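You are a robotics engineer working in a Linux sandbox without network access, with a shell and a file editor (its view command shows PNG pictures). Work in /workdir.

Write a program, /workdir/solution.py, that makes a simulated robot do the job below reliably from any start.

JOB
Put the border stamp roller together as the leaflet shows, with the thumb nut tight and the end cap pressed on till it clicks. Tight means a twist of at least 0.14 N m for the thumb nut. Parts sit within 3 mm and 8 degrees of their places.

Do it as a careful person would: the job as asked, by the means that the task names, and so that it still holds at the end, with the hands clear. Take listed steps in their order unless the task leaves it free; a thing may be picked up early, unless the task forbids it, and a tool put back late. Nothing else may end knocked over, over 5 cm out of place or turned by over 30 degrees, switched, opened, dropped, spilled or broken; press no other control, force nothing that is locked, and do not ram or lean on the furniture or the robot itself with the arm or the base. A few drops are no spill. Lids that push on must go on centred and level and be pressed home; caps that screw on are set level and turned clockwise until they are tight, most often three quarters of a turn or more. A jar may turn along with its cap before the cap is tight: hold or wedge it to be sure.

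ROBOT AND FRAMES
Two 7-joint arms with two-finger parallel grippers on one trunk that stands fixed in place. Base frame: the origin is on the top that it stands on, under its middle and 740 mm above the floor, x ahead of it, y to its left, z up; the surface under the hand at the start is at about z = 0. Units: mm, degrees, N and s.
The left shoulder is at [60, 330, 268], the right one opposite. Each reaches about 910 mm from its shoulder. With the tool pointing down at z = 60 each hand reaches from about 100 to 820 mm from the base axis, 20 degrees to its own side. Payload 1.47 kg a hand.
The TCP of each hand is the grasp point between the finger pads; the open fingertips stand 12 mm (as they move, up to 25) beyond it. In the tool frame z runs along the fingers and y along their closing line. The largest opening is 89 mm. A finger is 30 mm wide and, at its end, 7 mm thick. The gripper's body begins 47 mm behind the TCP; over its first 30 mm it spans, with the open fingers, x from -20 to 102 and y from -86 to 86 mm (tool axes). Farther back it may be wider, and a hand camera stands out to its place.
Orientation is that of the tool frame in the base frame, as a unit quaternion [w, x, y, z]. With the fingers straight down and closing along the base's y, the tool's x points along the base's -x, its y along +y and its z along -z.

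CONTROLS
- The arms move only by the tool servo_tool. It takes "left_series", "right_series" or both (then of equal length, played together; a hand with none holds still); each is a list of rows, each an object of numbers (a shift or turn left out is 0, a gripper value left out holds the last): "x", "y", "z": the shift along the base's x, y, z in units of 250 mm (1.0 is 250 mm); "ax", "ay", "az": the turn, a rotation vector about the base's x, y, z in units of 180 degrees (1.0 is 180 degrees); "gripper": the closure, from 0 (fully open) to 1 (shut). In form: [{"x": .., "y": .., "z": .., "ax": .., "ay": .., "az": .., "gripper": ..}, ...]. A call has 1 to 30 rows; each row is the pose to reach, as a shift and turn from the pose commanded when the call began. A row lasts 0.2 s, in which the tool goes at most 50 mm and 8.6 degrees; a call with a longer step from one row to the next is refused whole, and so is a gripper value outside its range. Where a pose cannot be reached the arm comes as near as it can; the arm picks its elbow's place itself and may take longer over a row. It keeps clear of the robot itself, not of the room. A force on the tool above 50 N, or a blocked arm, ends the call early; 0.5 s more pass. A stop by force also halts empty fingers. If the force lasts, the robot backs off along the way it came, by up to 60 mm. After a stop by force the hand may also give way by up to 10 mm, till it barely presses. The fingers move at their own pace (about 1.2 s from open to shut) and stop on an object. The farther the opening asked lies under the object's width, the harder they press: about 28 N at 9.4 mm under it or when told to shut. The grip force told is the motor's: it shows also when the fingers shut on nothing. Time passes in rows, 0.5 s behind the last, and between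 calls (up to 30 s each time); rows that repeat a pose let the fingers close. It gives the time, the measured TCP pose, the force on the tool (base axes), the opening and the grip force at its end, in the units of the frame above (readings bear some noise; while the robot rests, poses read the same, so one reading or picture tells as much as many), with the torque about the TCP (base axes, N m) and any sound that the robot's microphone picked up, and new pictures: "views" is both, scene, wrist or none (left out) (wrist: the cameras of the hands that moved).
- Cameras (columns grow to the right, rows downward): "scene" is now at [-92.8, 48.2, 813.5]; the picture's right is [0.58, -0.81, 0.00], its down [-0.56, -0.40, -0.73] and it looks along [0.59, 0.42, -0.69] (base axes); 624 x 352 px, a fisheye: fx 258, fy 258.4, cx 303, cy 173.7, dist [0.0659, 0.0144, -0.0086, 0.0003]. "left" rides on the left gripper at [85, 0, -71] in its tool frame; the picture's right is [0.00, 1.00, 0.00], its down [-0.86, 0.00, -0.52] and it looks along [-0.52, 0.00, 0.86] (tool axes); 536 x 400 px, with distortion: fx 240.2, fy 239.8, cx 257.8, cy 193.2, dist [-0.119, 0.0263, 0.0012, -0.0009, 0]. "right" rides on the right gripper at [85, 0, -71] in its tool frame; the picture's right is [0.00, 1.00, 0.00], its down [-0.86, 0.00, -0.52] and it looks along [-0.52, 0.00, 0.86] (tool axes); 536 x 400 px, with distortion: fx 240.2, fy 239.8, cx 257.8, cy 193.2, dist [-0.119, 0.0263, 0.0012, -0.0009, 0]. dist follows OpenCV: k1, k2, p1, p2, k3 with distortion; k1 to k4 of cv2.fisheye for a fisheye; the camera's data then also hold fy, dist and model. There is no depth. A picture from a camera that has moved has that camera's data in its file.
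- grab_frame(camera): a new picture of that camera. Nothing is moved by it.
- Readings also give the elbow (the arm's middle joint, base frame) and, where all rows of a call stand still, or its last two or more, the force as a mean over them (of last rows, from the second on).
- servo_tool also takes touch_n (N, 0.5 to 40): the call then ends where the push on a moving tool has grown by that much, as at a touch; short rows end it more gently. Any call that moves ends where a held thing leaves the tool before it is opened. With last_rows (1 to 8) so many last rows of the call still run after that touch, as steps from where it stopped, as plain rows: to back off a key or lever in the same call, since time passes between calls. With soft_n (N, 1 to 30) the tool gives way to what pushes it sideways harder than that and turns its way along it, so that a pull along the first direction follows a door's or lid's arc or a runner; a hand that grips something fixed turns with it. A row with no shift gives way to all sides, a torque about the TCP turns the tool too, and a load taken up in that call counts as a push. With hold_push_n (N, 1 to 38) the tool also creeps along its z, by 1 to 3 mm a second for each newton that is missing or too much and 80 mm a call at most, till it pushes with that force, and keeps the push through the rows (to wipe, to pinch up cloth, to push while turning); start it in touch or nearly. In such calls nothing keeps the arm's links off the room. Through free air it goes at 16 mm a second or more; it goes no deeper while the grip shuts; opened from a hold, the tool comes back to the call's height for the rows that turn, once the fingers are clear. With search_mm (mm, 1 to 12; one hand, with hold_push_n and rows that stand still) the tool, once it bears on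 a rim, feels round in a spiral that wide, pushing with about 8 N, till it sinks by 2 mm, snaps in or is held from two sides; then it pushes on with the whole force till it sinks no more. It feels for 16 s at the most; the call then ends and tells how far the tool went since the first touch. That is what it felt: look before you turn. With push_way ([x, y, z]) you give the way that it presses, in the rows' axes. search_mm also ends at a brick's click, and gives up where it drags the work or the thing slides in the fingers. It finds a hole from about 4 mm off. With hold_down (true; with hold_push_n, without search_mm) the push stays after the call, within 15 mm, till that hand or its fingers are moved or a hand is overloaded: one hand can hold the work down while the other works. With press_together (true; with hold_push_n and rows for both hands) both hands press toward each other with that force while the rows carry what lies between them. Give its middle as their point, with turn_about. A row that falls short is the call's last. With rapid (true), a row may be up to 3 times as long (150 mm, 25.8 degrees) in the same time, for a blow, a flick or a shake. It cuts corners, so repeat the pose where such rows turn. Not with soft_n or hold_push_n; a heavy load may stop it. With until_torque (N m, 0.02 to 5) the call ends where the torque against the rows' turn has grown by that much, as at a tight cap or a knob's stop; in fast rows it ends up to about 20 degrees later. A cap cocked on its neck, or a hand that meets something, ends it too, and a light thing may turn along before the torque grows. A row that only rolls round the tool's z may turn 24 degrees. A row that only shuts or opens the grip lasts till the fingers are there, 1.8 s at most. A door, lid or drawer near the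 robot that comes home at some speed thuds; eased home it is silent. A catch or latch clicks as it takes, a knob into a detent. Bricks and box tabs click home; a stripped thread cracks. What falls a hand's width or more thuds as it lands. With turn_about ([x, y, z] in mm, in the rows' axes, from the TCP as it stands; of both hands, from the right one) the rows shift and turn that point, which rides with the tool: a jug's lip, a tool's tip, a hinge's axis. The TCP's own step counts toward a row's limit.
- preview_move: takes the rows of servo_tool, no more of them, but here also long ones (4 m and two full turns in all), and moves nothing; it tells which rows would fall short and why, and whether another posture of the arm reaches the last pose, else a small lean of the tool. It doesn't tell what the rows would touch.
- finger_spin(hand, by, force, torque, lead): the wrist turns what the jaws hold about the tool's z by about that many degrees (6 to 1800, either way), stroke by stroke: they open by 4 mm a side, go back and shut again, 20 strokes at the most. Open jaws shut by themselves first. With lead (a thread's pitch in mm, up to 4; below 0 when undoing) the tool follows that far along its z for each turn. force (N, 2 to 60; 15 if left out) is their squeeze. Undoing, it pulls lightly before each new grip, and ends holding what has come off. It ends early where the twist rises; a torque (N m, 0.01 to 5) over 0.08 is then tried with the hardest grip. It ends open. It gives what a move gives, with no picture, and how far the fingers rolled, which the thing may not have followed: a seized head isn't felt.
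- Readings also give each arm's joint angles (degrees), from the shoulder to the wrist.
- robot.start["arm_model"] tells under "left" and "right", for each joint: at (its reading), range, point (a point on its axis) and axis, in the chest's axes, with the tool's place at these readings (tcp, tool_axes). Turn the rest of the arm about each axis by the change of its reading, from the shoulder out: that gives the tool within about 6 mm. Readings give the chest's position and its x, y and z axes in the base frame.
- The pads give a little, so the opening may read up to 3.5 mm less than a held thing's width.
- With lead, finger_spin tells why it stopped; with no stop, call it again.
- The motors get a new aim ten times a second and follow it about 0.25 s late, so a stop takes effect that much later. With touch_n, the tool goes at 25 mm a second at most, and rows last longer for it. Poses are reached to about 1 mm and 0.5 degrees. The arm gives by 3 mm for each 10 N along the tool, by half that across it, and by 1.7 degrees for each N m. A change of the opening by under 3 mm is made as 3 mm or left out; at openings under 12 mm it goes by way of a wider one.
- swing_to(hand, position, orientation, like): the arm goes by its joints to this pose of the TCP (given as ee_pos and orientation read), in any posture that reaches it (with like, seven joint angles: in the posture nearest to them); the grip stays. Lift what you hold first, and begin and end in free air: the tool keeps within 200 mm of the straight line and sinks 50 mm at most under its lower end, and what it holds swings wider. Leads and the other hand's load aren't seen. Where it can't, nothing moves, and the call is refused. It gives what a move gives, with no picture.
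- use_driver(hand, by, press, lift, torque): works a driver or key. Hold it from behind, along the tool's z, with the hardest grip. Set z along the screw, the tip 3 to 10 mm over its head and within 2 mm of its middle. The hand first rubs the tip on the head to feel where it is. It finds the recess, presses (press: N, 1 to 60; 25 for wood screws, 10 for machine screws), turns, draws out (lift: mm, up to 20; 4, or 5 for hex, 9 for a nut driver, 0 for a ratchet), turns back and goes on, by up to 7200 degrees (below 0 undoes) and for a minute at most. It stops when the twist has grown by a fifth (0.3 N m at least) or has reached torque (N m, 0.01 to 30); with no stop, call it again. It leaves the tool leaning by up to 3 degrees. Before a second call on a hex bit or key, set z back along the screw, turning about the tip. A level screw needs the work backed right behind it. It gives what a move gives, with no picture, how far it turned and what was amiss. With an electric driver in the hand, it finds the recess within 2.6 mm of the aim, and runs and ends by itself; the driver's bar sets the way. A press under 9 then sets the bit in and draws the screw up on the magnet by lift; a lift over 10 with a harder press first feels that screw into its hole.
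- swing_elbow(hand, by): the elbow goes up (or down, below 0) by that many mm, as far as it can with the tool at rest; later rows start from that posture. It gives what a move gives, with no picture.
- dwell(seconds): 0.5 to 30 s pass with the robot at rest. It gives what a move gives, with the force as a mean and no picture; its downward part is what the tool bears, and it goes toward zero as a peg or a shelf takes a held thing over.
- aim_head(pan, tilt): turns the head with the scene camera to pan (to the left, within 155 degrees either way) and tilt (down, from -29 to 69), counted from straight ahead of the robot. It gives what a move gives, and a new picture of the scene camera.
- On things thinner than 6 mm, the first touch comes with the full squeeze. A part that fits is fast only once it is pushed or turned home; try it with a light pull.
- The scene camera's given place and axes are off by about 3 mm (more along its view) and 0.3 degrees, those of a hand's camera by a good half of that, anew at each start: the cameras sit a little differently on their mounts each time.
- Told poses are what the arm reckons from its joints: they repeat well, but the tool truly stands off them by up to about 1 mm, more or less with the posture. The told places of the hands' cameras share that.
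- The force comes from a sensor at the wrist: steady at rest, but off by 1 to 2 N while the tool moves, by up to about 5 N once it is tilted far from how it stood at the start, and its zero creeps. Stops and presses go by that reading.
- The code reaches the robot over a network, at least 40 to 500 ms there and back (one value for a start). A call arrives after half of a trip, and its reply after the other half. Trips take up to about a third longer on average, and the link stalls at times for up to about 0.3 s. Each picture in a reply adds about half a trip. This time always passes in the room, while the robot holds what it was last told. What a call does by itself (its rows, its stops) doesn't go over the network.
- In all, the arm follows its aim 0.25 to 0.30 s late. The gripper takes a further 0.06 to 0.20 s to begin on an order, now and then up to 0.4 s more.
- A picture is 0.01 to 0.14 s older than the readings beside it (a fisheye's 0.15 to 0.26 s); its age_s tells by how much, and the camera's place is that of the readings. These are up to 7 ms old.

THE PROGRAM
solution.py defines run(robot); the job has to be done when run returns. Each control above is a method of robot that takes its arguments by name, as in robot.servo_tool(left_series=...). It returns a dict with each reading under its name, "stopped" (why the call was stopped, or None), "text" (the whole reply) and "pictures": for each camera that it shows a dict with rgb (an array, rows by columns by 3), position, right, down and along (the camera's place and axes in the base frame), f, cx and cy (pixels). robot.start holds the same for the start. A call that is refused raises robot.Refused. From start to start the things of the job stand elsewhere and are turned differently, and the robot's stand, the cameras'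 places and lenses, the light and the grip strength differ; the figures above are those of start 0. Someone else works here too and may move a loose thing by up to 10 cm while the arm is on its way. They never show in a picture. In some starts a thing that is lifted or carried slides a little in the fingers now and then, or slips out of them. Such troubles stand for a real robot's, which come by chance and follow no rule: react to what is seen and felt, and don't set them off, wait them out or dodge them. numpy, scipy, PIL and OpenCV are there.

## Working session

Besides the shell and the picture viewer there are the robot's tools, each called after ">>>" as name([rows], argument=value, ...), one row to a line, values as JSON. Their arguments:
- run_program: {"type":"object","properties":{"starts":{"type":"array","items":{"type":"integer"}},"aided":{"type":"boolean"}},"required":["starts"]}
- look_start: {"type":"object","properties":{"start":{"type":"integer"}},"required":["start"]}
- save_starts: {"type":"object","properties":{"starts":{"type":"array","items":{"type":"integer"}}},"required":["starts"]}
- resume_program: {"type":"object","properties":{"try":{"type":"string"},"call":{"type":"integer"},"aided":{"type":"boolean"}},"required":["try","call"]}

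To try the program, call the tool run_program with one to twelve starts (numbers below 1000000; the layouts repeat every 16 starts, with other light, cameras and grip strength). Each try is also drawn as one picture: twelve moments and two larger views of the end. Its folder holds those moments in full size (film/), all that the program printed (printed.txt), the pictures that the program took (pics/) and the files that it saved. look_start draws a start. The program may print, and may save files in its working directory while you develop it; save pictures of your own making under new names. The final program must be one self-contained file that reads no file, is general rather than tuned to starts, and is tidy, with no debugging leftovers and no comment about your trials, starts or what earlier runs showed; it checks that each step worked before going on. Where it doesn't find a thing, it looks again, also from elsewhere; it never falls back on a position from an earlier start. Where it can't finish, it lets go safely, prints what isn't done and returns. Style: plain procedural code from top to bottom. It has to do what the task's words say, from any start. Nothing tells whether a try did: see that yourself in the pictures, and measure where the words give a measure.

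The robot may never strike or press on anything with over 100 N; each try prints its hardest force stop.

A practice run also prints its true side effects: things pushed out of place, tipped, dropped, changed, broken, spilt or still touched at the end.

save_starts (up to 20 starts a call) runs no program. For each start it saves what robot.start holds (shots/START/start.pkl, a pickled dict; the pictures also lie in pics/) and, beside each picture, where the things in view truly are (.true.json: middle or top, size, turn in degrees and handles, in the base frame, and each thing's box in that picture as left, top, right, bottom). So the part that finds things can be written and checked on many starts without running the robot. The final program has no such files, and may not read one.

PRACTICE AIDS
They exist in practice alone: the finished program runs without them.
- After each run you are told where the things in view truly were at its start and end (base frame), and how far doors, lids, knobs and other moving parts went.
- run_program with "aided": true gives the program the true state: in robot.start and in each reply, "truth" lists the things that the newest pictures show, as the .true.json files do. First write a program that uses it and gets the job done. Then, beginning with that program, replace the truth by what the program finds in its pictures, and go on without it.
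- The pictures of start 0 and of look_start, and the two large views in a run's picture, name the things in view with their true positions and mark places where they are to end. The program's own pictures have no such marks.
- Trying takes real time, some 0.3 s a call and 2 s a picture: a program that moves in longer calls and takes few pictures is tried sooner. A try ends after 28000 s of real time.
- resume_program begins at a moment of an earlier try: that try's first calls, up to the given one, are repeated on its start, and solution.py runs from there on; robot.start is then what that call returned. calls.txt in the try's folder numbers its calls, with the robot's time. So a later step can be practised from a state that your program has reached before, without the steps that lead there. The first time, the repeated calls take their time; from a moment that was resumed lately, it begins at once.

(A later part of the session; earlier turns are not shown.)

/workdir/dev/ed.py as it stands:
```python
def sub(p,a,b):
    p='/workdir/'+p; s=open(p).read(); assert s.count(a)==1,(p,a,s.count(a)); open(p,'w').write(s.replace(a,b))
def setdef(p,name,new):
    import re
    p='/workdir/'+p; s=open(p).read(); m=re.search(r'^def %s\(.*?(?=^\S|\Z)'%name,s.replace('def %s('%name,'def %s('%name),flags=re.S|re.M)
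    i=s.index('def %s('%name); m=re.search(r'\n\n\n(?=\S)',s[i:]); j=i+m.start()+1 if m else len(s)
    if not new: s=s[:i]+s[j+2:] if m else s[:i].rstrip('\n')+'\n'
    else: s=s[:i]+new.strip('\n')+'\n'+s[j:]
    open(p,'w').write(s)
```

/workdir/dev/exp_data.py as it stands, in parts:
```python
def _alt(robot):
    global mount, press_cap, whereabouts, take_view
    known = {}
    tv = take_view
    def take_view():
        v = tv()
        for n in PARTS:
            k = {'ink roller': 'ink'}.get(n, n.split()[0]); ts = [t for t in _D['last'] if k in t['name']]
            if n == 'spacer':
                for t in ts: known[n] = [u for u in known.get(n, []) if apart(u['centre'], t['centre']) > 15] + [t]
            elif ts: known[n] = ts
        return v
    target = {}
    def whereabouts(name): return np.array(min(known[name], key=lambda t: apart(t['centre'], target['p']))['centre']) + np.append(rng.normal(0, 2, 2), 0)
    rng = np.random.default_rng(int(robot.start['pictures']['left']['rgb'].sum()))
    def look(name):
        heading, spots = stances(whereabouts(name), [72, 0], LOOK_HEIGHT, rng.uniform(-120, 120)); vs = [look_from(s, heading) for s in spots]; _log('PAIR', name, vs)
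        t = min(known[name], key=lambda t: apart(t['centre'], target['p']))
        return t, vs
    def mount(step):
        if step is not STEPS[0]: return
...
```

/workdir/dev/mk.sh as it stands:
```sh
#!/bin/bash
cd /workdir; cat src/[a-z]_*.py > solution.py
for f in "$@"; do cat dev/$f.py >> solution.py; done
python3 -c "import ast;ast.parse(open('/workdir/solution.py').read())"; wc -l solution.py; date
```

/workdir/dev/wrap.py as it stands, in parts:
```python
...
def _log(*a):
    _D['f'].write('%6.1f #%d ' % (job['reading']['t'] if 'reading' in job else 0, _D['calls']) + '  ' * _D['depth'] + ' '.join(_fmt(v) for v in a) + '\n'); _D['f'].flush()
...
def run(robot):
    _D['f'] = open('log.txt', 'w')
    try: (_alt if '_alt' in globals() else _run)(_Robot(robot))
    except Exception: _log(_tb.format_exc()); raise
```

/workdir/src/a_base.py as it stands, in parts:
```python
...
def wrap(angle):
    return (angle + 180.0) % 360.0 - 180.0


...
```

>>> run_program(starts=[17,19,20,23,25,26,27,29,30,31,32,44], aided=true)

```text
start 17: the program crashed; ended at 18 s after 13 calls; force stops 0; side effects: none; picture: runs/014_start17/film.png
truly, at the start (base frame, mm): roller frame middle [259.0, 107.0, 40.0], turned -64.0 degrees; green stamp wheel middle [391.0, 151.0, 7.0], turned -151.0 degrees; spacer middle [484.0, -181.0, 15.0], turned 54.0 degrees; yellow stamp wheel middle [348.0, -45.0, 7.0], turned 4.0 degrees; spacer middle [362.0, -160.0, 15.0], turned 19.0 degrees; blue stamp wheel middle [471.0, 123.0, 7.0], turned -99.0 degrees; ink roller middle [230.0, -113.0, 31.0], turned 74.0 degrees; thumb nut middle [395.0, 70.0, 9.0], turned 153.0 degrees; leaflet middle [631.0, 30.0, 133.0], turned -90.0 degrees; peg board middle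 [416.0, -156.0, 18.0], turned -85.0 degrees; project board middle [337.0, -450.0, 6.0], turned -90.0 degrees; leaflet middle [631.0, -570.0, 133.0], turned -90.0 degrees
truly, at the end (base frame, mm): roller frame middle [259.0, 107.0, 40.0], turned -64.0 degrees; green stamp wheel middle [391.0, 151.0, 7.0], turned -151.0 degrees; spacer middle [484.0, -181.0, 15.0], turned 54.0 degrees; yellow stamp wheel middle [348.0, -45.0, 7.0], turned 4.0 degrees; spacer middle [362.0, -160.0, 15.0], turned 19.0 degrees; blue stamp wheel middle [471.0, 123.0, 7.0], turned -99.0 degrees; ink roller middle [230.0, -113.0, 31.0], turned 74.0 degrees; thumb nut middle [395.0, 70.0, 9.0], turned 153.0 degrees; end cap middle [151.0, 5.0, 9.0], turned 114.0 degrees; project board middle [337.0, -450.0, 6.0], turned -90.0 degrees
Traceback (most recent call last):
  File "solution.py", line 1445, in run
    try: (_alt if '_alt' in globals() else _run)(_Robot(robot))
         ~~~~~~~~~~~~~~~~~~~~~~~~~~~~~~~~~~~~~~~^^^^^^^^^^^^^^^
  File "solution.py", line 1487, in _alt
    _run(robot)
    ~~~~^^^^^^^
  File "solution.py", line 1363, in run
    persist(4, calibrate)
    ~~~~~~~^^^^^^^^^^^^^^
  File "solution.py", line 1485, in <lambda>
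    globals()['persist'] = lambda n, *a: _p(min(n, 2), *a) or True
                                         ~~^^^^^^^^^^^^^^^
  File "solution.py", line 1342, in persist
    action(*arguments)
    ~~~~~~^^^^^^^^^^^^
  File "solution.py", line 1438, in calibrate
    _cb(); _log('mount', str(job['mount']))
    ~~~^^
  File "solution.py", line 851, in calibrate
    pose, views = find_part(name)
                  ~~~~~~~~~^^^^^^
  File "solution.py", line 821, in find_part
    place, twist = whereabouts(name), next_twist(name)
                   ~~~~~~~~~~~^^^^^^
  File "solution.py", line 1460, in whereabouts
    def whereabouts(name): return np.array(min(known[name], key=lambda t: apart(t['centre'], target['p']))['centre']) + np.append(rng.normal(0, 2, 2), 0)
                                           ~~~^^^^^^^^^^^^^^^^^^^^^^^^^^^^^^^^^^^^^^^^^^^^^^^^^^^^^^^^^^^^
  File "solution.py", line 1460, in <lambda>
    def whereabouts(name): return np.array(min(known[name], key=lambda t: apart(t['centre'], target['p']))['centre']) + np.append(rng.normal(0, 2, 2), 0)
                                                                                             ~~~~~~^^^^^
KeyError: 'p'

start 19: the program crashed; ended at 18 s after 13 calls; force stops 0; side effects: none; picture: runs/014_start19/film.png
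truly, at the start (base frame, mm): roller frame middle [231.0, 255.0, 40.0], turned -125.0 degrees; green stamp wheel middle [423.0, 227.0, 7.0], turned -131.0 degrees; spacer middle [256.0, 109.0, 15.0], turned 175.0 degrees; yellow stamp wheel middle [437.0, 394.0, 7.0], turned -167.0 degrees; spacer middle [249.0, -155.0, 5.0], turned -143.0 degrees; blue stamp wheel middle [462.0, -60.0, 7.0], turned -166.0 degrees; ink roller middle [489.0, 27.0, 31.0], turned 46.0 degrees; thumb nut middle [328.0, 26.0, 19.0], turned 27.0 degrees; end cap middle [330.0, 71.0, 19.0], turned 109.0 degrees; peg board middle [256.0, 60.0, 18.0], turned -101.0 degrees; leaflet middle [633.0, 111.0, 133.0], turned -90.0 degrees; project board middle [337.0, -350.0, 6.0], turned -90.0 degrees
truly, at the end (base frame, mm): roller frame middle [231.0, 255.0, 40.0], turned -125.0 degrees; green stamp wheel middle [423.0, 227.0, 7.0], turned -131.0 degrees; spacer middle [256.0, 109.0, 15.0], turned 175.0 degrees; yellow stamp wheel middle [437.0, 394.0, 7.0], turned -167.0 degrees; spacer middle [249.0, -155.0, 5.0], turned -143.0 degrees; blue stamp wheel middle [462.0, -60.0, 7.0], turned -166.0 degrees; ink roller middle [489.0, 27.0, 31.0], turned 46.0 degrees; thumb nut middle [328.0, 26.0, 19.0], turned 27.0 degrees; end cap middle [330.0, 71.0, 19.0], turned 109.0 degrees; project board middle [337.0, -350.0, 6.0], turned -90.0 degrees; leaflet middle [633.0, 111.0, 133.0], turned -90.0 degrees
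Traceback (most recent call last):
  File "solution.py", line 1445, in run
    try: (_alt if '_alt' in globals() else _run)(_Robot(robot))
         ~~~~~~~~~~~~~~~~~~~~~~~~~~~~~~~~~~~~~~~^^^^^^^^^^^^^^^
  File "solution.py", line 1487, in _alt
    _run(robot)
    ~~~~^^^^^^^
  File "solution.py", line 1363, in run
    persist(4, calibrate)
    ~~~~~~~^^^^^^^^^^^^^^
  File "solution.py", line 1485, in <lambda>
    globals()['persist'] = lambda n, *a: _p(min(n, 2), *a) or True
                                         ~~^^^^^^^^^^^^^^^
  File "solution.py", line 1342, in persist
    action(*arguments)
    ~~~~~~^^^^^^^^^^^^
  File "solution.py", line 1438, in calibrate
    _cb(); _log('mount', str(job['mount']))
    ~~~^^
  File "solution.py", line 851, in calibrate
    pose, views = find_part(name)
                  ~~~~~~~~~^^^^^^
  File "solution.py", line 821, in find_part
    place, twist = whereabouts(name), next_twist(name)
                   ~~~~~~~~~~~^^^^^^
  File "solution.py", line 1460, in whereabouts
    def whereabouts(name): return np.array(min(known[name], key=lambda t: apart(t['centre'], target['p']))['centre']) + np.append(rng.normal(0, 2, 2), 0)
                                           ~~~^^^^^^^^^^^^^^^^^^^^^^^^^^^^^^^^^^^^^^^^^^^^^^^^^^^^^^^^^^^^
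  File "solution.py", line 1460, in <lambda>
    def whereabouts(name): return np.array(min(known[name], key=lambda t: apart(t['centre'], target['p']))['centre']) + np.append(rng.normal(0, 2, 2), 0)
                                                                                             ~~~~~~^^^^^
KeyError: 'p'

start 20: the program crashed; ended at 17 s after 13 calls; force stops 0; side effects: none; picture: runs/014_start20/film.png
truly, at the start (base frame, mm): roller frame middle [244.0, 180.0, 40.0], turned -30.0 degrees; green stamp wheel middle [366.0, 54.0, 7.0], turned -74.0 degrees; spacer middle [437.0, 55.0, 5.0], turned 173.0 degrees; yellow stamp wheel middle [474.0, -1.0, 7.0], turned -1.0 degrees; spacer middle [210.0, -72.0, 5.0], turned 14.0 degrees; blue stamp wheel middle [396.0, -256.0, 7.0], turned -176.0 degrees; ink roller middle [412.0, -14.0, 31.0], turned 99.0 degrees; thumb nut middle [277.0, -48.0, 9.0], turned -109.0 degrees; end cap middle [428.0, -110.0, 19.0], turned 12.0 degrees; peg board middle [347.0, -150.0, 18.0], turned -90.0 degrees; leaflet middle [631.0, 30.0, 133.0], turned -90.0 degrees; project board middle [337.0, -450.0, 6.0], turned -90.0 degrees
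truly, at the end (base frame, mm): roller frame middle [244.0, 180.0, 40.0], turned -30.0 degrees; green stamp wheel middle [366.0, 54.0, 7.0], turned -74.0 degrees; spacer middle [437.0, 55.0, 5.0], turned 173.0 degrees; yellow stamp wheel middle [474.0, -1.0, 7.0], turned -1.0 degrees; spacer middle [210.0, -72.0, 5.0], turned 14.0 degrees; blue stamp wheel middle [396.0, -256.0, 7.0], turned -176.0 degrees; ink roller middle [412.0, -14.0, 31.0], turned 99.0 degrees; thumb nut middle [277.0, -48.0, 9.0], turned -109.0 degrees; end cap middle [428.0, -110.0, 19.0], turned 12.0 degrees; project board middle [337.0, -450.0, 6.0], turned -90.0 degrees
Traceback (most recent call last):
  File "solution.py", line 1445, in run
    try: (_alt if '_alt' in globals() else _run)(_Robot(robot))
         ~~~~~~~~~~~~~~~~~~~~~~~~~~~~~~~~~~~~~~~^^^^^^^^^^^^^^^
  File "solution.py", line 1487, in _alt
    _run(robot)
    ~~~~^^^^^^^
  File "solution.py", line 1363, in run
    persist(4, calibrate)
    ~~~~~~~^^^^^^^^^^^^^^
  File "solution.py", line 1485, in <lambda>
    globals()['persist'] = lambda n, *a: _p(min(n, 2), *a) or True
                                         ~~^^^^^^^^^^^^^^^
  File "solution.py", line 1342, in persist
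    action(*arguments)
    ~~~~~~^^^^^^^^^^^^
  File "solution.py", line 1438, in calibrate
    _cb(); _log('mount', str(job['mount']))
    ~~~^^
  File "solution.py", line 851, in calibrate
    pose, views = find_part(name)
                  ~~~~~~~~~^^^^^^
  File "solution.py", line 821, in find_part
    place, twist = whereabouts(name), next_twist(name)
                   ~~~~~~~~~~~^^^^^^
  File "solution.py", line 1460, in whereabouts
    def whereabouts(name): return np.array(min(known[name], key=lambda t: apart(t['centre'], target['p']))['centre']) + np.append(rng.normal(0, 2, 2), 0)
                                           ~~~^^^^^^^^^^^^^^^^^^^^^^^^^^^^^^^^^^^^^^^^^^^^^^^^^^^^^^^^^^^^
  File "solution.py", line 1460, in <lambda>
    def whereabouts(name): return np.array(min(known[name], key=lambda t: apart(t['centre'], target['p']))['centre']) + np.append(rng.normal(0, 2, 2), 0)
                                                                                             ~~~~~~^^^^^
KeyError: 'p'

start 23: the program crashed; ended at 20 s after 13 calls; force stops 0; side effects: none; picture: runs/014_start23/film.png
truly, at the start (base frame, mm): roller frame middle [196.0, 212.0, 40.0], turned -179.0 degrees; green stamp wheel middle [145.0, -7.0, 7.0], turned 168.0 degrees; spacer middle [439.0, -117.0, 5.0], turned 0.0 degrees; yellow stamp wheel middle [369.0, 160.0, 7.0], turned -53.0 degrees; spacer middle [259.0, 52.0, 5.0], turned 115.0 degrees; blue stamp wheel middle [408.0, 20.0, 7.0], turned 91.0 degrees; ink roller middle [265.0, -205.0, 31.0], turned 13.0 degrees; thumb nut middle [347.0, 269.0, 9.0], turned 169.0 degrees; end cap middle [326.0, 61.0, 9.0], turned 43.0 degrees; leaflet middle [578.0, 99.0, 133.0], turned -90.0 degrees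; peg board middle [297.0, -100.0, 18.0], turned -90.0 degrees
truly, at the end (base frame, mm): roller frame middle [196.0, 212.0, 40.0], turned -179.0 degrees; green stamp wheel middle [145.0, -7.0, 7.0], turned 168.0 degrees; spacer middle [439.0, -117.0, 5.0], turned 0.0 degrees; yellow stamp wheel middle [369.0, 160.0, 7.0], turned -53.0 degrees; spacer middle [259.0, 52.0, 5.0], turned 115.0 degrees; blue stamp wheel middle [408.0, 20.0, 7.0], turned 91.0 degrees; ink roller middle [265.0, -205.0, 31.0], turned 13.0 degrees; thumb nut middle [347.0, 269.0, 9.0], turned 169.0 degrees; end cap middle [326.0, 61.0, 9.0], turned 43.0 degrees; project board middle [287.0, -400.0, 6.0], turned -90.0 degrees; leaflet middle [578.0, 99.0, 133.0], turned -90.0 degrees; leaflet middle [581.0, -520.0, 133.0], turned -90.0 degrees
Traceback (most recent call last):
  File "solution.py", line 1445, in run
    try: (_alt if '_alt' in globals() else _run)(_Robot(robot))
         ~~~~~~~~~~~~~~~~~~~~~~~~~~~~~~~~~~~~~~~^^^^^^^^^^^^^^^
  File "solution.py", line 1487, in _alt
    _run(robot)
    ~~~~^^^^^^^
  File "solution.py", line 1363, in run
    persist(4, calibrate)
    ~~~~~~~^^^^^^^^^^^^^^
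  File "solution.py", line 1485, in <lambda>
    globals()['persist'] = lambda n, *a: _p(min(n, 2), *a) or True
                                         ~~^^^^^^^^^^^^^^^
  File "solution.py", line 1342, in persist
    action(*arguments)
    ~~~~~~^^^^^^^^^^^^
  File "solution.py", line 1438, in calibrate
    _cb(); _log('mount', str(job['mount']))
    ~~~^^
  File "solution.py", line 851, in calibrate
    pose, views = find_part(name)
                  ~~~~~~~~~^^^^^^
  File "solution.py", line 821, in find_part
    place, twist = whereabouts(name), next_twist(name)
                   ~~~~~~~~~~~^^^^^^
  File "solution.py", line 1460, in whereabouts
    def whereabouts(name): return np.array(min(known[name], key=lambda t: apart(t['centre'], target['p']))['centre']) + np.append(rng.normal(0, 2, 2), 0)
                                           ~~~^^^^^^^^^^^^^^^^^^^^^^^^^^^^^^^^^^^^^^^^^^^^^^^^^^^^^^^^^^^^
  File "solution.py", line 1460, in <lambda>
    def whereabouts(name): return np.array(min(known[name], key=lambda t: apart(t['centre'], target['p']))['centre']) + np.append(rng.normal(0, 2, 2), 0)
                                                                                             ~~~~~~^^^^^
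KeyError: 'p'

start 25: the program crashed; ended at 23 s after 13 calls; force stops 0; side effects: none; picture: runs/014_start25/film.png
truly, at the start (base frame, mm): roller frame middle [282.0, 213.0, 40.0], turned -154.0 degrees; green stamp wheel middle [180.0, -110.0, 7.0], turned 42.0 degrees; spacer middle [398.0, -65.0, 15.0], turned 135.0 degrees; yellow stamp wheel middle [400.0, 63.0, 7.0], turned 15.0 degrees; spacer middle [484.0, -159.0, 5.0], turned -142.0 degrees; blue stamp wheel middle [295.0, -7.0, 7.0], turned 3.0 degrees; ink roller middle [187.0, -226.0, 31.0], turned -20.0 degrees; thumb nut middle [374.0, -247.0, 9.0], turned -148.0 degrees; end cap middle [489.0, -99.0, 9.0], turned -52.0 degrees; leaflet middle [624.0, 19.0, 133.0], turned -88.0 degrees; peg board middle [344.0, -115.0, 18.0], turned -86.0 degrees; project board middle [337.0, -450.0, 6.0], turned -90.0 degrees
truly, at the end (base frame, mm): roller frame middle [282.0, 213.0, 40.0], turned -154.0 degrees; green stamp wheel middle [180.0, -110.0, 7.0], turned 42.0 degrees; spacer middle [398.0, -65.0, 15.0], turned 135.0 degrees; yellow stamp wheel middle [400.0, 63.0, 7.0], turned 15.0 degrees; spacer middle [484.0, -159.0, 5.0], turned -142.0 degrees; blue stamp wheel middle [295.0, -7.0, 7.0], turned 3.0 degrees; ink roller middle [187.0, -226.0, 31.0], turned -20.0 degrees; thumb nut middle [374.0, -247.0, 9.0], turned -148.0 degrees; project board middle [337.0, -450.0, 6.0], turned -90.0 degrees
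Traceback (most recent call last):
  File "solution.py", line 1445, in run
    try: (_alt if '_alt' in globals() else _run)(_Robot(robot))
         ~~~~~~~~~~~~~~~~~~~~~~~~~~~~~~~~~~~~~~~^^^^^^^^^^^^^^^
  File "solution.py", line 1487, in _alt
    _run(robot)
    ~~~~^^^^^^^
  File "solution.py", line 1363, in run
    persist(4, calibrate)
    ~~~~~~~^^^^^^^^^^^^^^
  File "solution.py", line 1485, in <lambda>
    globals()['persist'] = lambda n, *a: _p(min(n, 2), *a) or True
                                         ~~^^^^^^^^^^^^^^^
  File "solution.py", line 1342, in persist
    action(*arguments)
    ~~~~~~^^^^^^^^^^^^
  File "solution.py", line 1438, in calibrate
    _cb(); _log('mount', str(job['mount']))
    ~~~^^
  File "solution.py", line 851, in calibrate
    pose, views = find_part(name)
                  ~~~~~~~~~^^^^^^
  File "solution.py", line 821, in find_part
    place, twist = whereabouts(name), next_twist(name)
                   ~~~~~~~~~~~^^^^^^
  File "solution.py", line 1460, in whereabouts
    def whereabouts(name): return np.array(min(known[name], key=lambda t: apart(t['centre'], target['p']))['centre']) + np.append(rng.normal(0, 2, 2), 0)
                                           ~~~^^^^^^^^^^^^^^^^^^^^^^^^^^^^^^^^^^^^^^^^^^^^^^^^^^^^^^^^^^^^
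  File "solution.py", line 1460, in <lambda>
    def whereabouts(name): return np.array(min(known[name], key=lambda t: apart(t['centre'], target['p']))['centre']) + np.append(rng.normal(0, 2, 2), 0)
                                                                                             ~~~~~~^^^^^
KeyError: 'p'

start 26: the program crashed; ended at 20 s after 13 calls; force stops 0; side effects: none; picture: runs/014_start26/film.png
truly, at the start (base frame, mm): roller frame middle [319.0, 169.0, 40.0], turned -94.0 degrees; green stamp wheel middle [440.0, 224.0, 7.0], turned -146.0 degrees; spacer middle [208.0, -85.0, 5.0], turned 82.0 degrees; yellow stamp wheel middle [285.0, 383.0, 7.0], turned 64.0 degrees; spacer middle [437.0, -77.0, 15.0], turned 75.0 degrees; blue stamp wheel middle [224.0, 53.0, 7.0], turned 7.0 degrees; ink roller middle [404.0, -136.0, 31.0], turned 31.0 degrees; thumb nut middle [396.0, 128.0, 9.0], turned 159.0 degrees; end cap middle [481.0, 25.0, 9.0], turned -86.0 degrees; leaflet middle [631.0, 130.0, 133.0], turned -90.0 degrees; peg board middle [359.0, -37.0, 18.0], turned -90.0 degrees; project board middle [337.0, -350.0, 6.0], turned -90.0 degrees; leaflet middle [631.0, -470.0, 133.0], turned -90.0 degrees
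truly, at the end (base frame, mm): roller frame middle [319.0, 169.0, 40.0], turned -94.0 degrees; green stamp wheel middle [440.0, 224.0, 7.0], turned -146.0 degrees; spacer middle [208.0, -85.0, 5.0], turned 82.0 degrees; yellow stamp wheel middle [285.0, 383.0, 7.0], turned 64.0 degrees; spacer middle [437.0, -77.0, 15.0], turned 75.0 degrees; blue stamp wheel middle [224.0, 53.0, 7.0], turned 7.0 degrees; ink roller middle [404.0, -136.0, 31.0], turned 31.0 degrees; thumb nut middle [396.0, 128.0, 9.0], turned 159.0 degrees; end cap middle [481.0, 25.0, 9.0], turned -86.0 degrees; project board middle [337.0, -350.0, 6.0], turned -90.0 degrees; leaflet middle [631.0, 130.0, 133.0], turned -90.0 degrees
Traceback (most recent call last):
  File "solution.py", line 1445, in run
    try: (_alt if '_alt' in globals() else _run)(_Robot(robot))
         ~~~~~~~~~~~~~~~~~~~~~~~~~~~~~~~~~~~~~~~^^^^^^^^^^^^^^^
  File "solution.py", line 1487, in _alt
    _run(robot)
    ~~~~^^^^^^^
  File "solution.py", line 1363, in run
    persist(4, calibrate)
    ~~~~~~~^^^^^^^^^^^^^^
  File "solution.py", line 1485, in <lambda>
    globals()['persist'] = lambda n, *a: _p(min(n, 2), *a) or True
                                         ~~^^^^^^^^^^^^^^^
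  File "solution.py", line 1342, in persist
    action(*arguments)
    ~~~~~~^^^^^^^^^^^^
  File "solution.py", line 1438, in calibrate
    _cb(); _log('mount', str(job['mount']))
    ~~~^^
  File "solution.py", line 851, in calibrate
    pose, views = find_part(name)
                  ~~~~~~~~~^^^^^^
  File "solution.py", line 821, in find_part
    place, twist = whereabouts(name), next_twist(name)
                   ~~~~~~~~~~~^^^^^^
  File "solution.py", line 1460, in whereabouts
    def whereabouts(name): return np.array(min(known[name], key=lambda t: apart(t['centre'], target['p']))['centre']) + np.append(rng.normal(0, 2, 2), 0)
                                           ~~~^^^^^^^^^^^^^^^^^^^^^^^^^^^^^^^^^^^^^^^^^^^^^^^^^^^^^^^^^^^^
  File "solution.py", line 1460, in <lambda>
    def whereabouts(name): return np.array(min(known[name], key=lambda t: apart(t['centre'], target['p']))['centre']) + np.append(rng.normal(0, 2, 2), 0)
                                                                                             ~~~~~~^^^^^
KeyError: 'p'

start 27: the program crashed; ended at 20 s after 14 calls; force stops 0; side effects: none; picture: runs/014_start27/film.png
truly, at the start (base frame, mm): roller frame middle [247.0, 119.0, 40.0], turned -90.0 degrees; green stamp wheel middle [375.0, 142.0, 7.0], turned 8.0 degrees; spacer middle [433.0, -189.0, 5.0], turned -35.0 degrees; yellow stamp wheel middle [158.0, 2.0, 7.0], turned 70.0 degrees; spacer middle [424.0, -30.0, 5.0], turned 135.0 degrees; blue stamp wheel middle [386.0, 53.0, 7.0], turned 149.0 degrees; ink roller middle [373.0, 208.0, 31.0], turned 140.0 degrees; thumb nut middle [371.0, -25.0, 9.0], turned -180.0 degrees; end cap middle [303.0, 118.0, 9.0], turned -11.0 degrees; leaflet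 middle [581.0, 80.0, 133.0], turned -90.0 degrees; peg board middle [297.0, -100.0, 18.0], turned -90.0 degrees
truly, at the end (base frame, mm): roller frame middle [247.0, 119.0, 40.0], turned -90.0 degrees; green stamp wheel middle [375.0, 142.0, 7.0], turned 8.0 degrees; spacer middle [433.0, -189.0, 5.0], turned -35.0 degrees; yellow stamp wheel middle [158.0, 2.0, 7.0], turned 70.0 degrees; spacer middle [424.0, -30.0, 5.0], turned 135.0 degrees; blue stamp wheel middle [386.0, 53.0, 7.0], turned 149.0 degrees; ink roller middle [373.0, 208.0, 31.0], turned 140.0 degrees; thumb nut middle [371.0, -25.0, 9.0], turned -180.0 degrees; end cap middle [303.0, 118.0, 9.0], turned -11.0 degrees; project board middle [287.0, -400.0, 6.0], turned -90.0 degrees; leaflet middle [581.0, -520.0, 133.0], turned -90.0 degrees; leaflet middle [581.0, 80.0, 133.0], turned -90.0 degrees
Traceback (most recent call last):
  File "solution.py", line 1445, in run
    try: (_alt if '_alt' in globals() else _run)(_Robot(robot))
         ~~~~~~~~~~~~~~~~~~~~~~~~~~~~~~~~~~~~~~~^^^^^^^^^^^^^^^
  File "solution.py", line 1487, in _alt
    _run(robot)
    ~~~~^^^^^^^
  File "solution.py", line 1363, in run
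    persist(4, calibrate)
    ~~~~~~~^^^^^^^^^^^^^^
  File "solution.py", line 1485, in <lambda>
    globals()['persist'] = lambda n, *a: _p(min(n, 2), *a) or True
                                         ~~^^^^^^^^^^^^^^^
  File "solution.py", line 1342, in persist
    action(*arguments)
    ~~~~~~^^^^^^^^^^^^
  File "solution.py", line 1438, in calibrate
    _cb(); _log('mount', str(job['mount']))
    ~~~^^
  File "solution.py", line 851, in calibrate
    pose, views = find_part(name)
                  ~~~~~~~~~^^^^^^
  File "solution.py", line 821, in find_part
    place, twist = whereabouts(name), next_twist(name)
                   ~~~~~~~~~~~^^^^^^
  File "solution.py", line 1460, in whereabouts
    def whereabouts(name): return np.array(min(known[name], key=lambda t: apart(t['centre'], target['p']))['centre']) + np.append(rng.normal(0, 2, 2), 0)
                                           ~~~^^^^^^^^^^^^^^^^^^^^^^^^^^^^^^^^^^^^^^^^^^^^^^^^^^^^^^^^^^^^
  File "solution.py", line 1460, in <lambda>
    def whereabouts(name): return np.array(min(known[name], key=lambda t: apart(t['centre'], target['p']))['centre']) + np.append(rng.normal(0, 2, 2), 0)
                                                                                             ~~~~~~^^^^^
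KeyError: 'p'

start 29: the program crashed; ended at 30 s after 18 calls; force stops 0; side effects: none; picture: runs/014_start29/film.png
truly, at the start (base frame, mm): roller frame middle [249.0, 573.0, 40.0], turned -36.0 degrees; green stamp wheel middle [438.0, 405.0, 7.0], turned 120.0 degrees; spacer middle [463.0, 200.0, 5.0], turned -178.0 degrees; yellow stamp wheel middle [415.0, 648.0, 7.0], turned -177.0 degrees; spacer middle [308.0, 394.0, 5.0], turned -171.0 degrees; blue stamp wheel middle [441.0, 565.0, 7.0], turned -96.0 degrees; ink roller middle [211.0, 179.0, 31.0], turned -101.0 degrees; thumb nut middle [263.0, 251.0, 19.0], turned -21.0 degrees; end cap middle [365.0, 453.0, 9.0], turned 124.0 degrees; project board middle [337.0, -50.0, 6.0], turned -90.0 degrees; leaflet middle [629.0, 452.0, 133.0], turned -91.0 degrees; peg board middle [347.0, 250.0, 18.0], turned -90.0 degrees; leaflet middle [631.0, -170.0, 133.0], turned -90.0 degrees
truly, at the end (base frame, mm): roller frame middle [249.0, 573.0, 40.0], turned -36.0 degrees; green stamp wheel middle [438.0, 405.0, 7.0], turned 120.0 degrees; spacer middle [463.0, 200.0, 5.0], turned -178.0 degrees; yellow stamp wheel middle [415.0, 648.0, 7.0], turned -177.0 degrees; spacer middle [308.0, 394.0, 5.0], turned -171.0 degrees; blue stamp wheel middle [441.0, 565.0, 7.0], turned -96.0 degrees; ink roller middle [211.0, 179.0, 31.0], turned -101.0 degrees; thumb nut middle [263.0, 251.0, 19.0], turned -21.0 degrees; end cap middle [365.0, 453.0, 9.0], turned 124.0 degrees
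Traceback (most recent call last):
  File "solution.py", line 1445, in run
    try: (_alt if '_alt' in globals() else _run)(_Robot(robot))
         ~~~~~~~~~~~~~~~~~~~~~~~~~~~~~~~~~~~~~~~^^^^^^^^^^^^^^^
  File "solution.py", line 1487, in _alt
    _run(robot)
    ~~~~^^^^^^^
  File "solution.py", line 1363, in run
    persist(4, calibrate)
    ~~~~~~~^^^^^^^^^^^^^^
  File "solution.py", line 1485, in <lambda>
    globals()['persist'] = lambda n, *a: _p(min(n, 2), *a) or True
                                         ~~^^^^^^^^^^^^^^^
  File "solution.py", line 1342, in persist
    action(*arguments)
    ~~~~~~^^^^^^^^^^^^
  File "solution.py", line 1438, in calibrate
    _cb(); _log('mount', str(job['mount']))
    ~~~^^
  File "solution.py", line 851, in calibrate
    pose, views = find_part(name)
                  ~~~~~~~~~^^^^^^
  File "solution.py", line 821, in find_part
    place, twist = whereabouts(name), next_twist(name)
                   ~~~~~~~~~~~^^^^^^
  File "solution.py", line 1460, in whereabouts
    def whereabouts(name): return np.array(min(known[name], key=lambda t: apart(t['centre'], target['p']))['centre']) + np.append(rng.normal(0, 2, 2), 0)
                                           ~~~^^^^^^^^^^^^^^^^^^^^^^^^^^^^^^^^^^^^^^^^^^^^^^^^^^^^^^^^^^^^
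  File "solution.py", line 1460, in <lambda>
    def whereabouts(name): return np.array(min(known[name], key=lambda t: apart(t['centre'], target['p']))['centre']) + np.append(rng.normal(0, 2, 2), 0)
                                                                                             ~~~~~~^^^^^
KeyError: 'p'

start 30: the program crashed; ended at 30 s after 18 calls; force stops 0; side effects: none; picture: runs/014_start30/film.png
truly, at the start (base frame, mm): roller frame middle [254.0, 463.0, 40.0], turned 40.0 degrees; green stamp wheel middle [397.0, 410.0, 7.0], turned -95.0 degrees; spacer middle [418.0, 156.0, 5.0], turned 122.0 degrees; yellow stamp wheel middle [340.0, 689.0, 7.0], turned 35.0 degrees; spacer middle [151.0, 241.0, 5.0], turned 44.0 degrees; blue stamp wheel middle [475.0, 300.0, 7.0], turned 180.0 degrees; ink roller middle [479.0, 228.0, 31.0], turned 80.0 degrees; thumb nut middle [311.0, 159.0, 9.0], turned 81.0 degrees; end cap middle [200.0, 328.0, 9.0], turned -3.0 degrees; project board middle [337.0, -50.0, 6.0], turned -90.0 degrees; leaflet middle [625.0, 417.0, 133.0], turned -90.0 degrees; peg board middle [347.0, 250.0, 18.0], turned -90.0 degrees; leaflet middle [631.0, -170.0, 133.0], turned -90.0 degrees
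truly, at the end (base frame, mm): roller frame middle [254.0, 463.0, 40.0], turned 40.0 degrees; green stamp wheel middle [397.0, 410.0, 7.0], turned -95.0 degrees; spacer middle [418.0, 156.0, 5.0], turned 122.0 degrees; yellow stamp wheel middle [340.0, 689.0, 7.0], turned 35.0 degrees; spacer middle [151.0, 241.0, 5.0], turned 44.0 degrees; blue stamp wheel middle [475.0, 300.0, 7.0], turned 180.0 degrees; ink roller middle [479.0, 228.0, 31.0], turned 80.0 degrees; thumb nut middle [311.0, 159.0, 9.0], turned 81.0 degrees; end cap middle [200.0, 328.0, 9.0], turned -3.0 degrees
Traceback (most recent call last):
  File "solution.py", line 1445, in run
    try: (_alt if '_alt' in globals() else _run)(_Robot(robot))
         ~~~~~~~~~~~~~~~~~~~~~~~~~~~~~~~~~~~~~~~^^^^^^^^^^^^^^^
  File "solution.py", line 1487, in _alt
    _run(robot)
    ~~~~^^^^^^^
  File "solution.py", line 1363, in run
    persist(4, calibrate)
    ~~~~~~~^^^^^^^^^^^^^^
  File "solution.py", line 1485, in <lambda>
    globals()['persist'] = lambda n, *a: _p(min(n, 2), *a) or True
                                         ~~^^^^^^^^^^^^^^^
  File "solution.py", line 1342, in persist
    action(*arguments)
    ~~~~~~^^^^^^^^^^^^
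  File "solution.py", line 1438, in calibrate
    _cb(); _log('mount', str(job['mount']))
    ~~~^^
  File "solution.py", line 851, in calibrate
    pose, views = find_part(name)
                  ~~~~~~~~~^^^^^^
  File "solution.py", line 821, in find_part
    place, twist = whereabouts(name), next_twist(name)
                   ~~~~~~~~~~~^^^^^^
  File "solution.py", line 1460, in whereabouts
    def whereabouts(name): return np.array(min(known[name], key=lambda t: apart(t['centre'], target['p']))['centre']) + np.append(rng.normal(0, 2, 2), 0)
                                           ~~~^^^^^^^^^^^^^^^^^^^^^^^^^^^^^^^^^^^^^^^^^^^^^^^^^^^^^^^^^^^^
  File "solution.py", line 1460, in <lambda>
    def whereabouts(name): return np.array(min(known[name], key=lambda t: apart(t['centre'], target['p']))['centre']) + np.append(rng.normal(0, 2, 2), 0)
                                                                                             ~~~~~~^^^^^
KeyError: 'p'

start 31: the program crashed; ended at 21 s after 15 calls; force stops 0; side effects: none; picture: runs/014_start31/film.png
truly, at the start (base frame, mm): roller frame middle [231.0, 104.0, 40.0], turned 17.0 degrees; green stamp wheel middle [438.0, 339.0, 7.0], turned 140.0 degrees; spacer middle [120.0, -79.0, 5.0], turned -72.0 degrees; yellow stamp wheel middle [444.0, 167.0, 7.0], turned -93.0 degrees; spacer middle [411.0, -76.0, 15.0], turned 32.0 degrees; blue stamp wheel middle [310.0, 281.0, 7.0], turned 166.0 degrees; ink roller middle [277.0, -141.0, 14.0], turned -174.0 degrees; thumb nut middle [460.0, -153.0, 9.0], turned 137.0 degrees; end cap middle [448.0, 77.0, 9.0], turned 168.0 degrees; project board middle [337.0, -350.0, 6.0], turned -90.0 degrees; peg board middle [348.0, -35.0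, 18.0], turned -86.0 degrees; leaflet middle [631.0, 130.0, 133.0], turned -90.0 degrees; leaflet middle [631.0, -470.0, 133.0], turned -90.0 degrees
truly, at the end (base frame, mm): roller frame middle [231.0, 104.0, 40.0], turned 17.0 degrees; green stamp wheel middle [438.0, 339.0, 7.0], turned 140.0 degrees; spacer middle [120.0, -79.0, 5.0], turned -72.0 degrees; yellow stamp wheel middle [444.0, 167.0, 7.0], turned -93.0 degrees; spacer middle [411.0, -76.0, 15.0], turned 32.0 degrees; blue stamp wheel middle [310.0, 281.0, 7.0], turned 166.0 degrees; ink roller middle [277.0, -141.0, 14.0], turned -174.0 degrees; thumb nut middle [460.0, -153.0, 9.0], turned 137.0 degrees; end cap middle [448.0, 77.0, 9.0], turned 168.0 degrees; project board middle [337.0, -350.0, 6.0], turned -90.0 degrees
Traceback (most recent call last):
  File "solution.py", line 1445, in run
    try: (_alt if '_alt' in globals() else _run)(_Robot(robot))
         ~~~~~~~~~~~~~~~~~~~~~~~~~~~~~~~~~~~~~~~^^^^^^^^^^^^^^^
  File "solution.py", line 1487, in _alt
    _run(robot)
    ~~~~^^^^^^^
  File "solution.py", line 1363, in run
    persist(4, calibrate)
    ~~~~~~~^^^^^^^^^^^^^^
  File "solution.py", line 1485, in <lambda>
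    globals()['persist'] = lambda n, *a: _p(min(n, 2), *a) or True
                                         ~~^^^^^^^^^^^^^^^
  File "solution.py", line 1342, in persist
    action(*arguments)
    ~~~~~~^^^^^^^^^^^^
  File "solution.py", line 1438, in calibrate
    _cb(); _log('mount', str(job['mount']))
    ~~~^^
  File "solution.py", line 851, in calibrate
    pose, views = find_part(name)
                  ~~~~~~~~~^^^^^^
  File "solution.py", line 821, in find_part
    place, twist = whereabouts(name), next_twist(name)
                   ~~~~~~~~~~~^^^^^^
  File "solution.py", line 1460, in whereabouts
    def whereabouts(name): return np.array(min(known[name], key=lambda t: apart(t['centre'], target['p']))['centre']) + np.append(rng.normal(0, 2, 2), 0)
                                           ~~~^^^^^^^^^^^^^^^^^^^^^^^^^^^^^^^^^^^^^^^^^^^^^^^^^^^^^^^^^^^^
  File "solution.py", line 1460, in <lambda>
    def whereabouts(name): return np.array(min(known[name], key=lambda t: apart(t['centre'], target['p']))['centre']) + np.append(rng.normal(0, 2, 2), 0)
                                                                                             ~~~~~~^^^^^
KeyError: 'p'

start 32: the program crashed; ended at 25 s after 18 calls; force stops 0; side effects: none; picture: runs/014_start32/film.png
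truly, at the start (base frame, mm): roller frame middle [140.0, 554.0, 40.0], turned -21.0 degrees; green stamp wheel middle [367.0, 555.0, 7.0], turned -175.0 degrees; spacer middle [452.0, 398.0, 5.0], turned -15.0 degrees; yellow stamp wheel middle [357.0, 668.0, 7.0], turned -176.0 degrees; spacer middle [337.0, 439.0, 5.0], turned -145.0 degrees; blue stamp wheel middle [164.0, 436.0, 7.0], turned 28.0 degrees; ink roller middle [238.0, 201.0, 31.0], turned -162.0 degrees; thumb nut middle [415.0, 633.0, 9.0], turned 2.0 degrees; end cap middle [373.0, 185.0, 9.0], turned -21.0 degrees; project board middle [337.0, 0.0, 6.0], turned -90.0 degrees; leaflet middle [631.0, -120.0, 133.0], turned -90.0 degrees; peg board middle [347.0, 300.0, 18.0], turned -90.0 degrees
truly, at the end (base frame, mm): roller frame middle [140.0, 554.0, 40.0], turned -21.0 degrees; green stamp wheel middle [367.0, 555.0, 7.0], turned -175.0 degrees; spacer middle [452.0, 398.0, 5.0], turned -15.0 degrees; yellow stamp wheel middle [357.0, 668.0, 7.0], turned -176.0 degrees; spacer middle [337.0, 439.0, 5.0], turned -145.0 degrees; blue stamp wheel middle [164.0, 436.0, 7.0], turned 28.0 degrees; ink roller middle [238.0, 201.0, 31.0], turned -162.0 degrees; thumb nut middle [415.0, 633.0, 9.0], turned 2.0 degrees; end cap middle [373.0, 185.0, 9.0], turned -21.0 degrees; leaflet middle [602.0, 581.0, 133.0], turned -89.0 degrees; peg board middle [347.0, 300.0, 18.0], turned -90.0 degrees
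Traceback (most recent call last):
  File "solution.py", line 1445, in run
    try: (_alt if '_alt' in globals() else _run)(_Robot(robot))
         ~~~~~~~~~~~~~~~~~~~~~~~~~~~~~~~~~~~~~~~^^^^^^^^^^^^^^^
  File "solution.py", line 1487, in _alt
    _run(robot)
    ~~~~^^^^^^^
  File "solution.py", line 1363, in run
    persist(4, calibrate)
    ~~~~~~~^^^^^^^^^^^^^^
  File "solution.py", line 1485, in <lambda>
    globals()['persist'] = lambda n, *a: _p(min(n, 2), *a) or True
                                         ~~^^^^^^^^^^^^^^^
  File "solution.py", line 1342, in persist
    action(*arguments)
    ~~~~~~^^^^^^^^^^^^
  File "solution.py", line 1438, in calibrate
    _cb(); _log('mount', str(job['mount']))
    ~~~^^
  File "solution.py", line 851, in calibrate
    pose, views = find_part(name)
                  ~~~~~~~~~^^^^^^
  File "solution.py", line 821, in find_part
    place, twist = whereabouts(name), next_twist(name)
                   ~~~~~~~~~~~^^^^^^
  File "solution.py", line 1460, in whereabouts
    def whereabouts(name): return np.array(min(known[name], key=lambda t: apart(t['centre'], target['p']))['centre']) + np.append(rng.normal(0, 2, 2), 0)
                                           ~~~^^^^^^^^^^^^^^^^^^^^^^^^^^^^^^^^^^^^^^^^^^^^^^^^^^^^^^^^^^^^
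  File "solution.py", line 1460, in <lambda>
    def whereabouts(name): return np.array(min(known[name], key=lambda t: apart(t['centre'], target['p']))['centre']) + np.append(rng.normal(0, 2, 2), 0)
                                                                                             ~~~~~~^^^^^
KeyError: 'p'

start 44: the program crashed; ended at 20 s after 13 calls; force stops 0; side effects: none; picture: runs/014_start44/film.png
truly, at the start (base frame, mm): roller frame middle [234.0, 156.0, 40.0], turned 170.0 degrees; green stamp wheel middle [397.0, 206.0, 7.0], turned 37.0 degrees; spacer middle [275.0, 72.0, 5.0], turned -178.0 degrees; yellow stamp wheel middle [277.0, 307.0, 7.0], turned 111.0 degrees; spacer middle [296.0, -150.0, 5.0], turned 114.0 degrees; blue stamp wheel middle [474.0, -67.0, 7.0], turned -87.0 degrees; ink roller middle [477.0, 206.0, 31.0], turned -110.0 degrees; thumb nut middle [396.0, 108.0, 9.0], turned -124.0 degrees; end cap middle [206.0, -116.0, 9.0], turned 131.0 degrees; peg board middle [347.0, -50.0, 18.0], turned -90.0 degrees; leaflet middle [631.0, 130.0, 133.0], turned -90.0 degrees; project board middle [337.0, -350.0, 6.0], turned -90.0 degrees
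truly, at the end (base frame, mm): roller frame middle [234.0, 156.0, 40.0], turned 170.0 degrees; green stamp wheel middle [397.0, 206.0, 7.0], turned 37.0 degrees; spacer middle [275.0, 72.0, 5.0], turned -178.0 degrees; yellow stamp wheel middle [277.0, 307.0, 7.0], turned 111.0 degrees; spacer middle [296.0, -150.0, 5.0], turned 114.0 degrees; blue stamp wheel middle [474.0, -67.0, 7.0], turned -87.0 degrees; ink roller middle [477.0, 206.0, 31.0], turned -110.0 degrees; thumb nut middle [396.0, 108.0, 9.0], turned -124.0 degrees; end cap middle [206.0, -116.0, 9.0], turned 131.0 degrees; project board middle [337.0, -350.0, 6.0], turned -90.0 degrees; leaflet middle [631.0, 130.0, 133.0], turned -90.0 degrees
Traceback (most recent call last):
  File "solution.py", line 1445, in run
    try: (_alt if '_alt' in globals() else _run)(_Robot(robot))
         ~~~~~~~~~~~~~~~~~~~~~~~~~~~~~~~~~~~~~~~^^^^^^^^^^^^^^^
  File "solution.py", line 1487, in _alt
    _run(robot)
    ~~~~^^^^^^^
  File "solution.py", line 1363, in run
    persist(4, calibrate)
    ~~~~~~~^^^^^^^^^^^^^^
  File "solution.py", line 1485, in <lambda>
    globals()['persist'] = lambda n, *a: _p(min(n, 2), *a) or True
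                                         ~~^^^^^^^^^^^^^^^
  File "solution.py", line 1342, in persist
    action(*arguments)
    ~~~~~~^^^^^^^^^^^^
  File "solution.py", line 1438, in calibrate
    _cb(); _log('mount', str(job['mount']))
    ~~~^^
  File "solution.py", line 851, in calibrate
    pose, views = find_part(name)
                  ~~~~~~~~~^^^^^^
  File "solution.py", line 821, in find_part
    place, twist = whereabouts(name), next_twist(name)
                   ~~~~~~~~~~~^^^^^^
  File "solution.py", line 1460, in whereabouts
    def whereabouts(name): return np.array(min(known[name], key=lambda t: apart(t['centre'], target['p']))['centre']) + np.append(rng.normal(0, 2, 2), 0)
                                           ~~~^^^^^^^^^^^^^^^^^^^^^^^^^^^^^^^^^^^^^^^^^^^^^^^^^^^^^^^^^^^^
  File "solution.py", line 1460, in <lambda>
    def whereabouts(name): return np.array(min(known[name], key=lambda t: apart(t['centre'], target['p']))['centre']) + np.append(rng.normal(0, 2, 2), 0)
                                                                                             ~~~~~~^^^^^
KeyError: 'p'
```

```bash
cd /workdir && rm -rf runs/014_*/v*.pkl && python3 - <<'E'
exec(open('dev/ed.py').read())
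sub('dev/exp_data.py',"target = {}","target = {'p': (0, 0)}")
sub('dev/wrap.py',"except Exception: _log(_tb.format_exc()); raise","except Exception as e: _log(_tb.format_exc()); _sys.stdout.write('DEV CRASH %r\\n' % e)")
E
dev/mk.sh wrap exp_data
```

```text
1487 solution.py
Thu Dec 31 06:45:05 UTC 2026
```

>>> run_program(starts=[31], aided=true)

```text
start 31: the program ran to its end; ended at 52 s after 38 calls; force stops 0; side effects: none; picture: runs/015_start31/film.png
truly, at the start (base frame, mm): roller frame middle [231.0, 104.0, 40.0], turned 17.0 degrees; green stamp wheel middle [438.0, 339.0, 7.0], turned 140.0 degrees; spacer middle [120.0, -79.0, 5.0], turned -72.0 degrees; yellow stamp wheel middle [444.0, 167.0, 7.0], turned -93.0 degrees; spacer middle [411.0, -76.0, 15.0], turned 32.0 degrees; blue stamp wheel middle [310.0, 281.0, 7.0], turned 166.0 degrees; ink roller middle [277.0, -141.0, 14.0], turned -174.0 degrees; thumb nut middle [460.0, -153.0, 9.0], turned 137.0 degrees; end cap middle [448.0, 77.0, 9.0], turned 168.0 degrees; project board middle [337.0, -350.0, 6.0], turned -90.0 degrees; peg board middle [348.0, -35.0, 18.0], turned -86.0 degrees; leaflet middle [631.0, 130.0, 133.0], turned -90.0 degrees; leaflet middle [631.0, -470.0, 133.0], turned -90.0 degrees
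truly, at the end (base frame, mm): roller frame middle [231.0, 104.0, 40.0], turned 17.0 degrees; green stamp wheel middle [405.0, 299.0, 7.0], turned 142.0 degrees; spacer middle [120.0, -79.0, 5.0], turned -72.0 degrees; yellow stamp wheel middle [444.0, 167.0, 7.0], turned -93.0 degrees; spacer middle [411.0, -76.0, 15.0], turned 32.0 degrees; blue stamp wheel middle [310.0, 281.0, 7.0], turned 166.0 degrees; ink roller middle [277.0, -141.0, 14.0], turned -174.0 degrees; thumb nut middle [460.0, -153.0, 9.0], turned 137.0 degrees; end cap middle [448.0, 77.0, 9.0], turned 168.0 degrees; leaflet middle [631.0, 130.0, 133.0], turned -90.0 degrees; peg board middle [348.0, -35.0, 18.0], turned -86.0 degrees; project board middle [337.0, -350.0, 6.0], turned -90.0 degrees
DEV CRASH KeyError('frame')
```

```bash
cd /workdir; grep -v "plan_grip\|free_spot\|MOUNT\|touch-glide" runs/015_start31/log.txt | cut -c1-200
```

```text
  19.0 #13 survey ()  -> None   
  23.9 #17 fit_part ((V7 V8) green wheel [439.1 341.2 15.6])  -> (([437.7 341.0 7.0] R<x0.0 t0@0>) 0.99)  T[438, 339, 7] y140 t0 
  36.1 #24 PRINT Setback: the green wheel is not plain to see where it was expected. ([438.3 340.1 141.0] -268.22 0.24) F[0.1 0.1 -0.1] Tz0.00 w88.9 J[7, -10, -8, 143, -2, 47, -88]
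  38.7 #27 recover ()  -> None   
  41.7 #31 fit_part ((V13 V14) green wheel [407.4 298.0 15.2])  -> (([406.8 299.2 7.0] R<x0.0 t0@0>) 0.99)  T[405, 299, 7] y142 t0 
  51.5 #38 mount [ 0.52 -0.65  1.65 -0.19  0.43  0.06]
  51.5 #38 Traceback (most recent call last):
  File "solution.py", line 1445, in run
    try: (_alt if '_alt' in globals() else _run)(_Robot(robot))
         ~~~~~~~~~~~~~~~~~~~~~~~~~~~~~~~~~~~~~~~^^^^^^^^^^^^^^^
  File "solution.py", line 1487, in _alt
    _run(robot)
    ~~~~^^^^^^^
  File "solution.py", line 1364, in run
    if all(persist(12, mount, step) for step in STEPS):
       ~~~^^^^^^^^^^^^^^^^^^^^^^^^^^^^^^^^^^^^^^^^^^^^
  File "solution.py", line 1364, in <genexpr>
    if all(persist(12, mount, step) for step in STEPS):
           ~~~~~~~^^^^^^^^^^^^^^^^^
  File "solution.py", line 1485, in <lambda>
    globals()['persist'] = lambda n, *a: _p(min(n, 2), *a) or True
                                         ~~^^^^^^^^^^^^^^^
  File "solution.py", line 1342, in persist
    action(*arguments)
    ~~~~~~^^^^^^^^^^^^
  File "solution.py", line 1468, in mount
    find_frame(); board = None
    ~~~~~~~~~~^^
  File "solution.py", line 881, in find_frame
    place = whereabouts('frame')
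  File "solution.py", line 1460, in whereabouts
    def whereabouts(name): return np.array(min(known[name], key=lambda t: apart(t['centre'], target['p']))['centre']) + np.append(rng.normal(0, 2, 2), 0)
                                               ~~~~~^^^^^^
KeyError: 'frame'
```

```bash
cd /workdir && python3 - <<'E'
exec(open('dev/ed.py').read())
sub('dev/exp_data.py',"global mount, press_cap, whereabouts, take_view","global mount, press_cap, take_view")
E
dev/mk.sh wrap exp_data
```

```text
1487 solution.py
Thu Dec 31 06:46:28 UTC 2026
```

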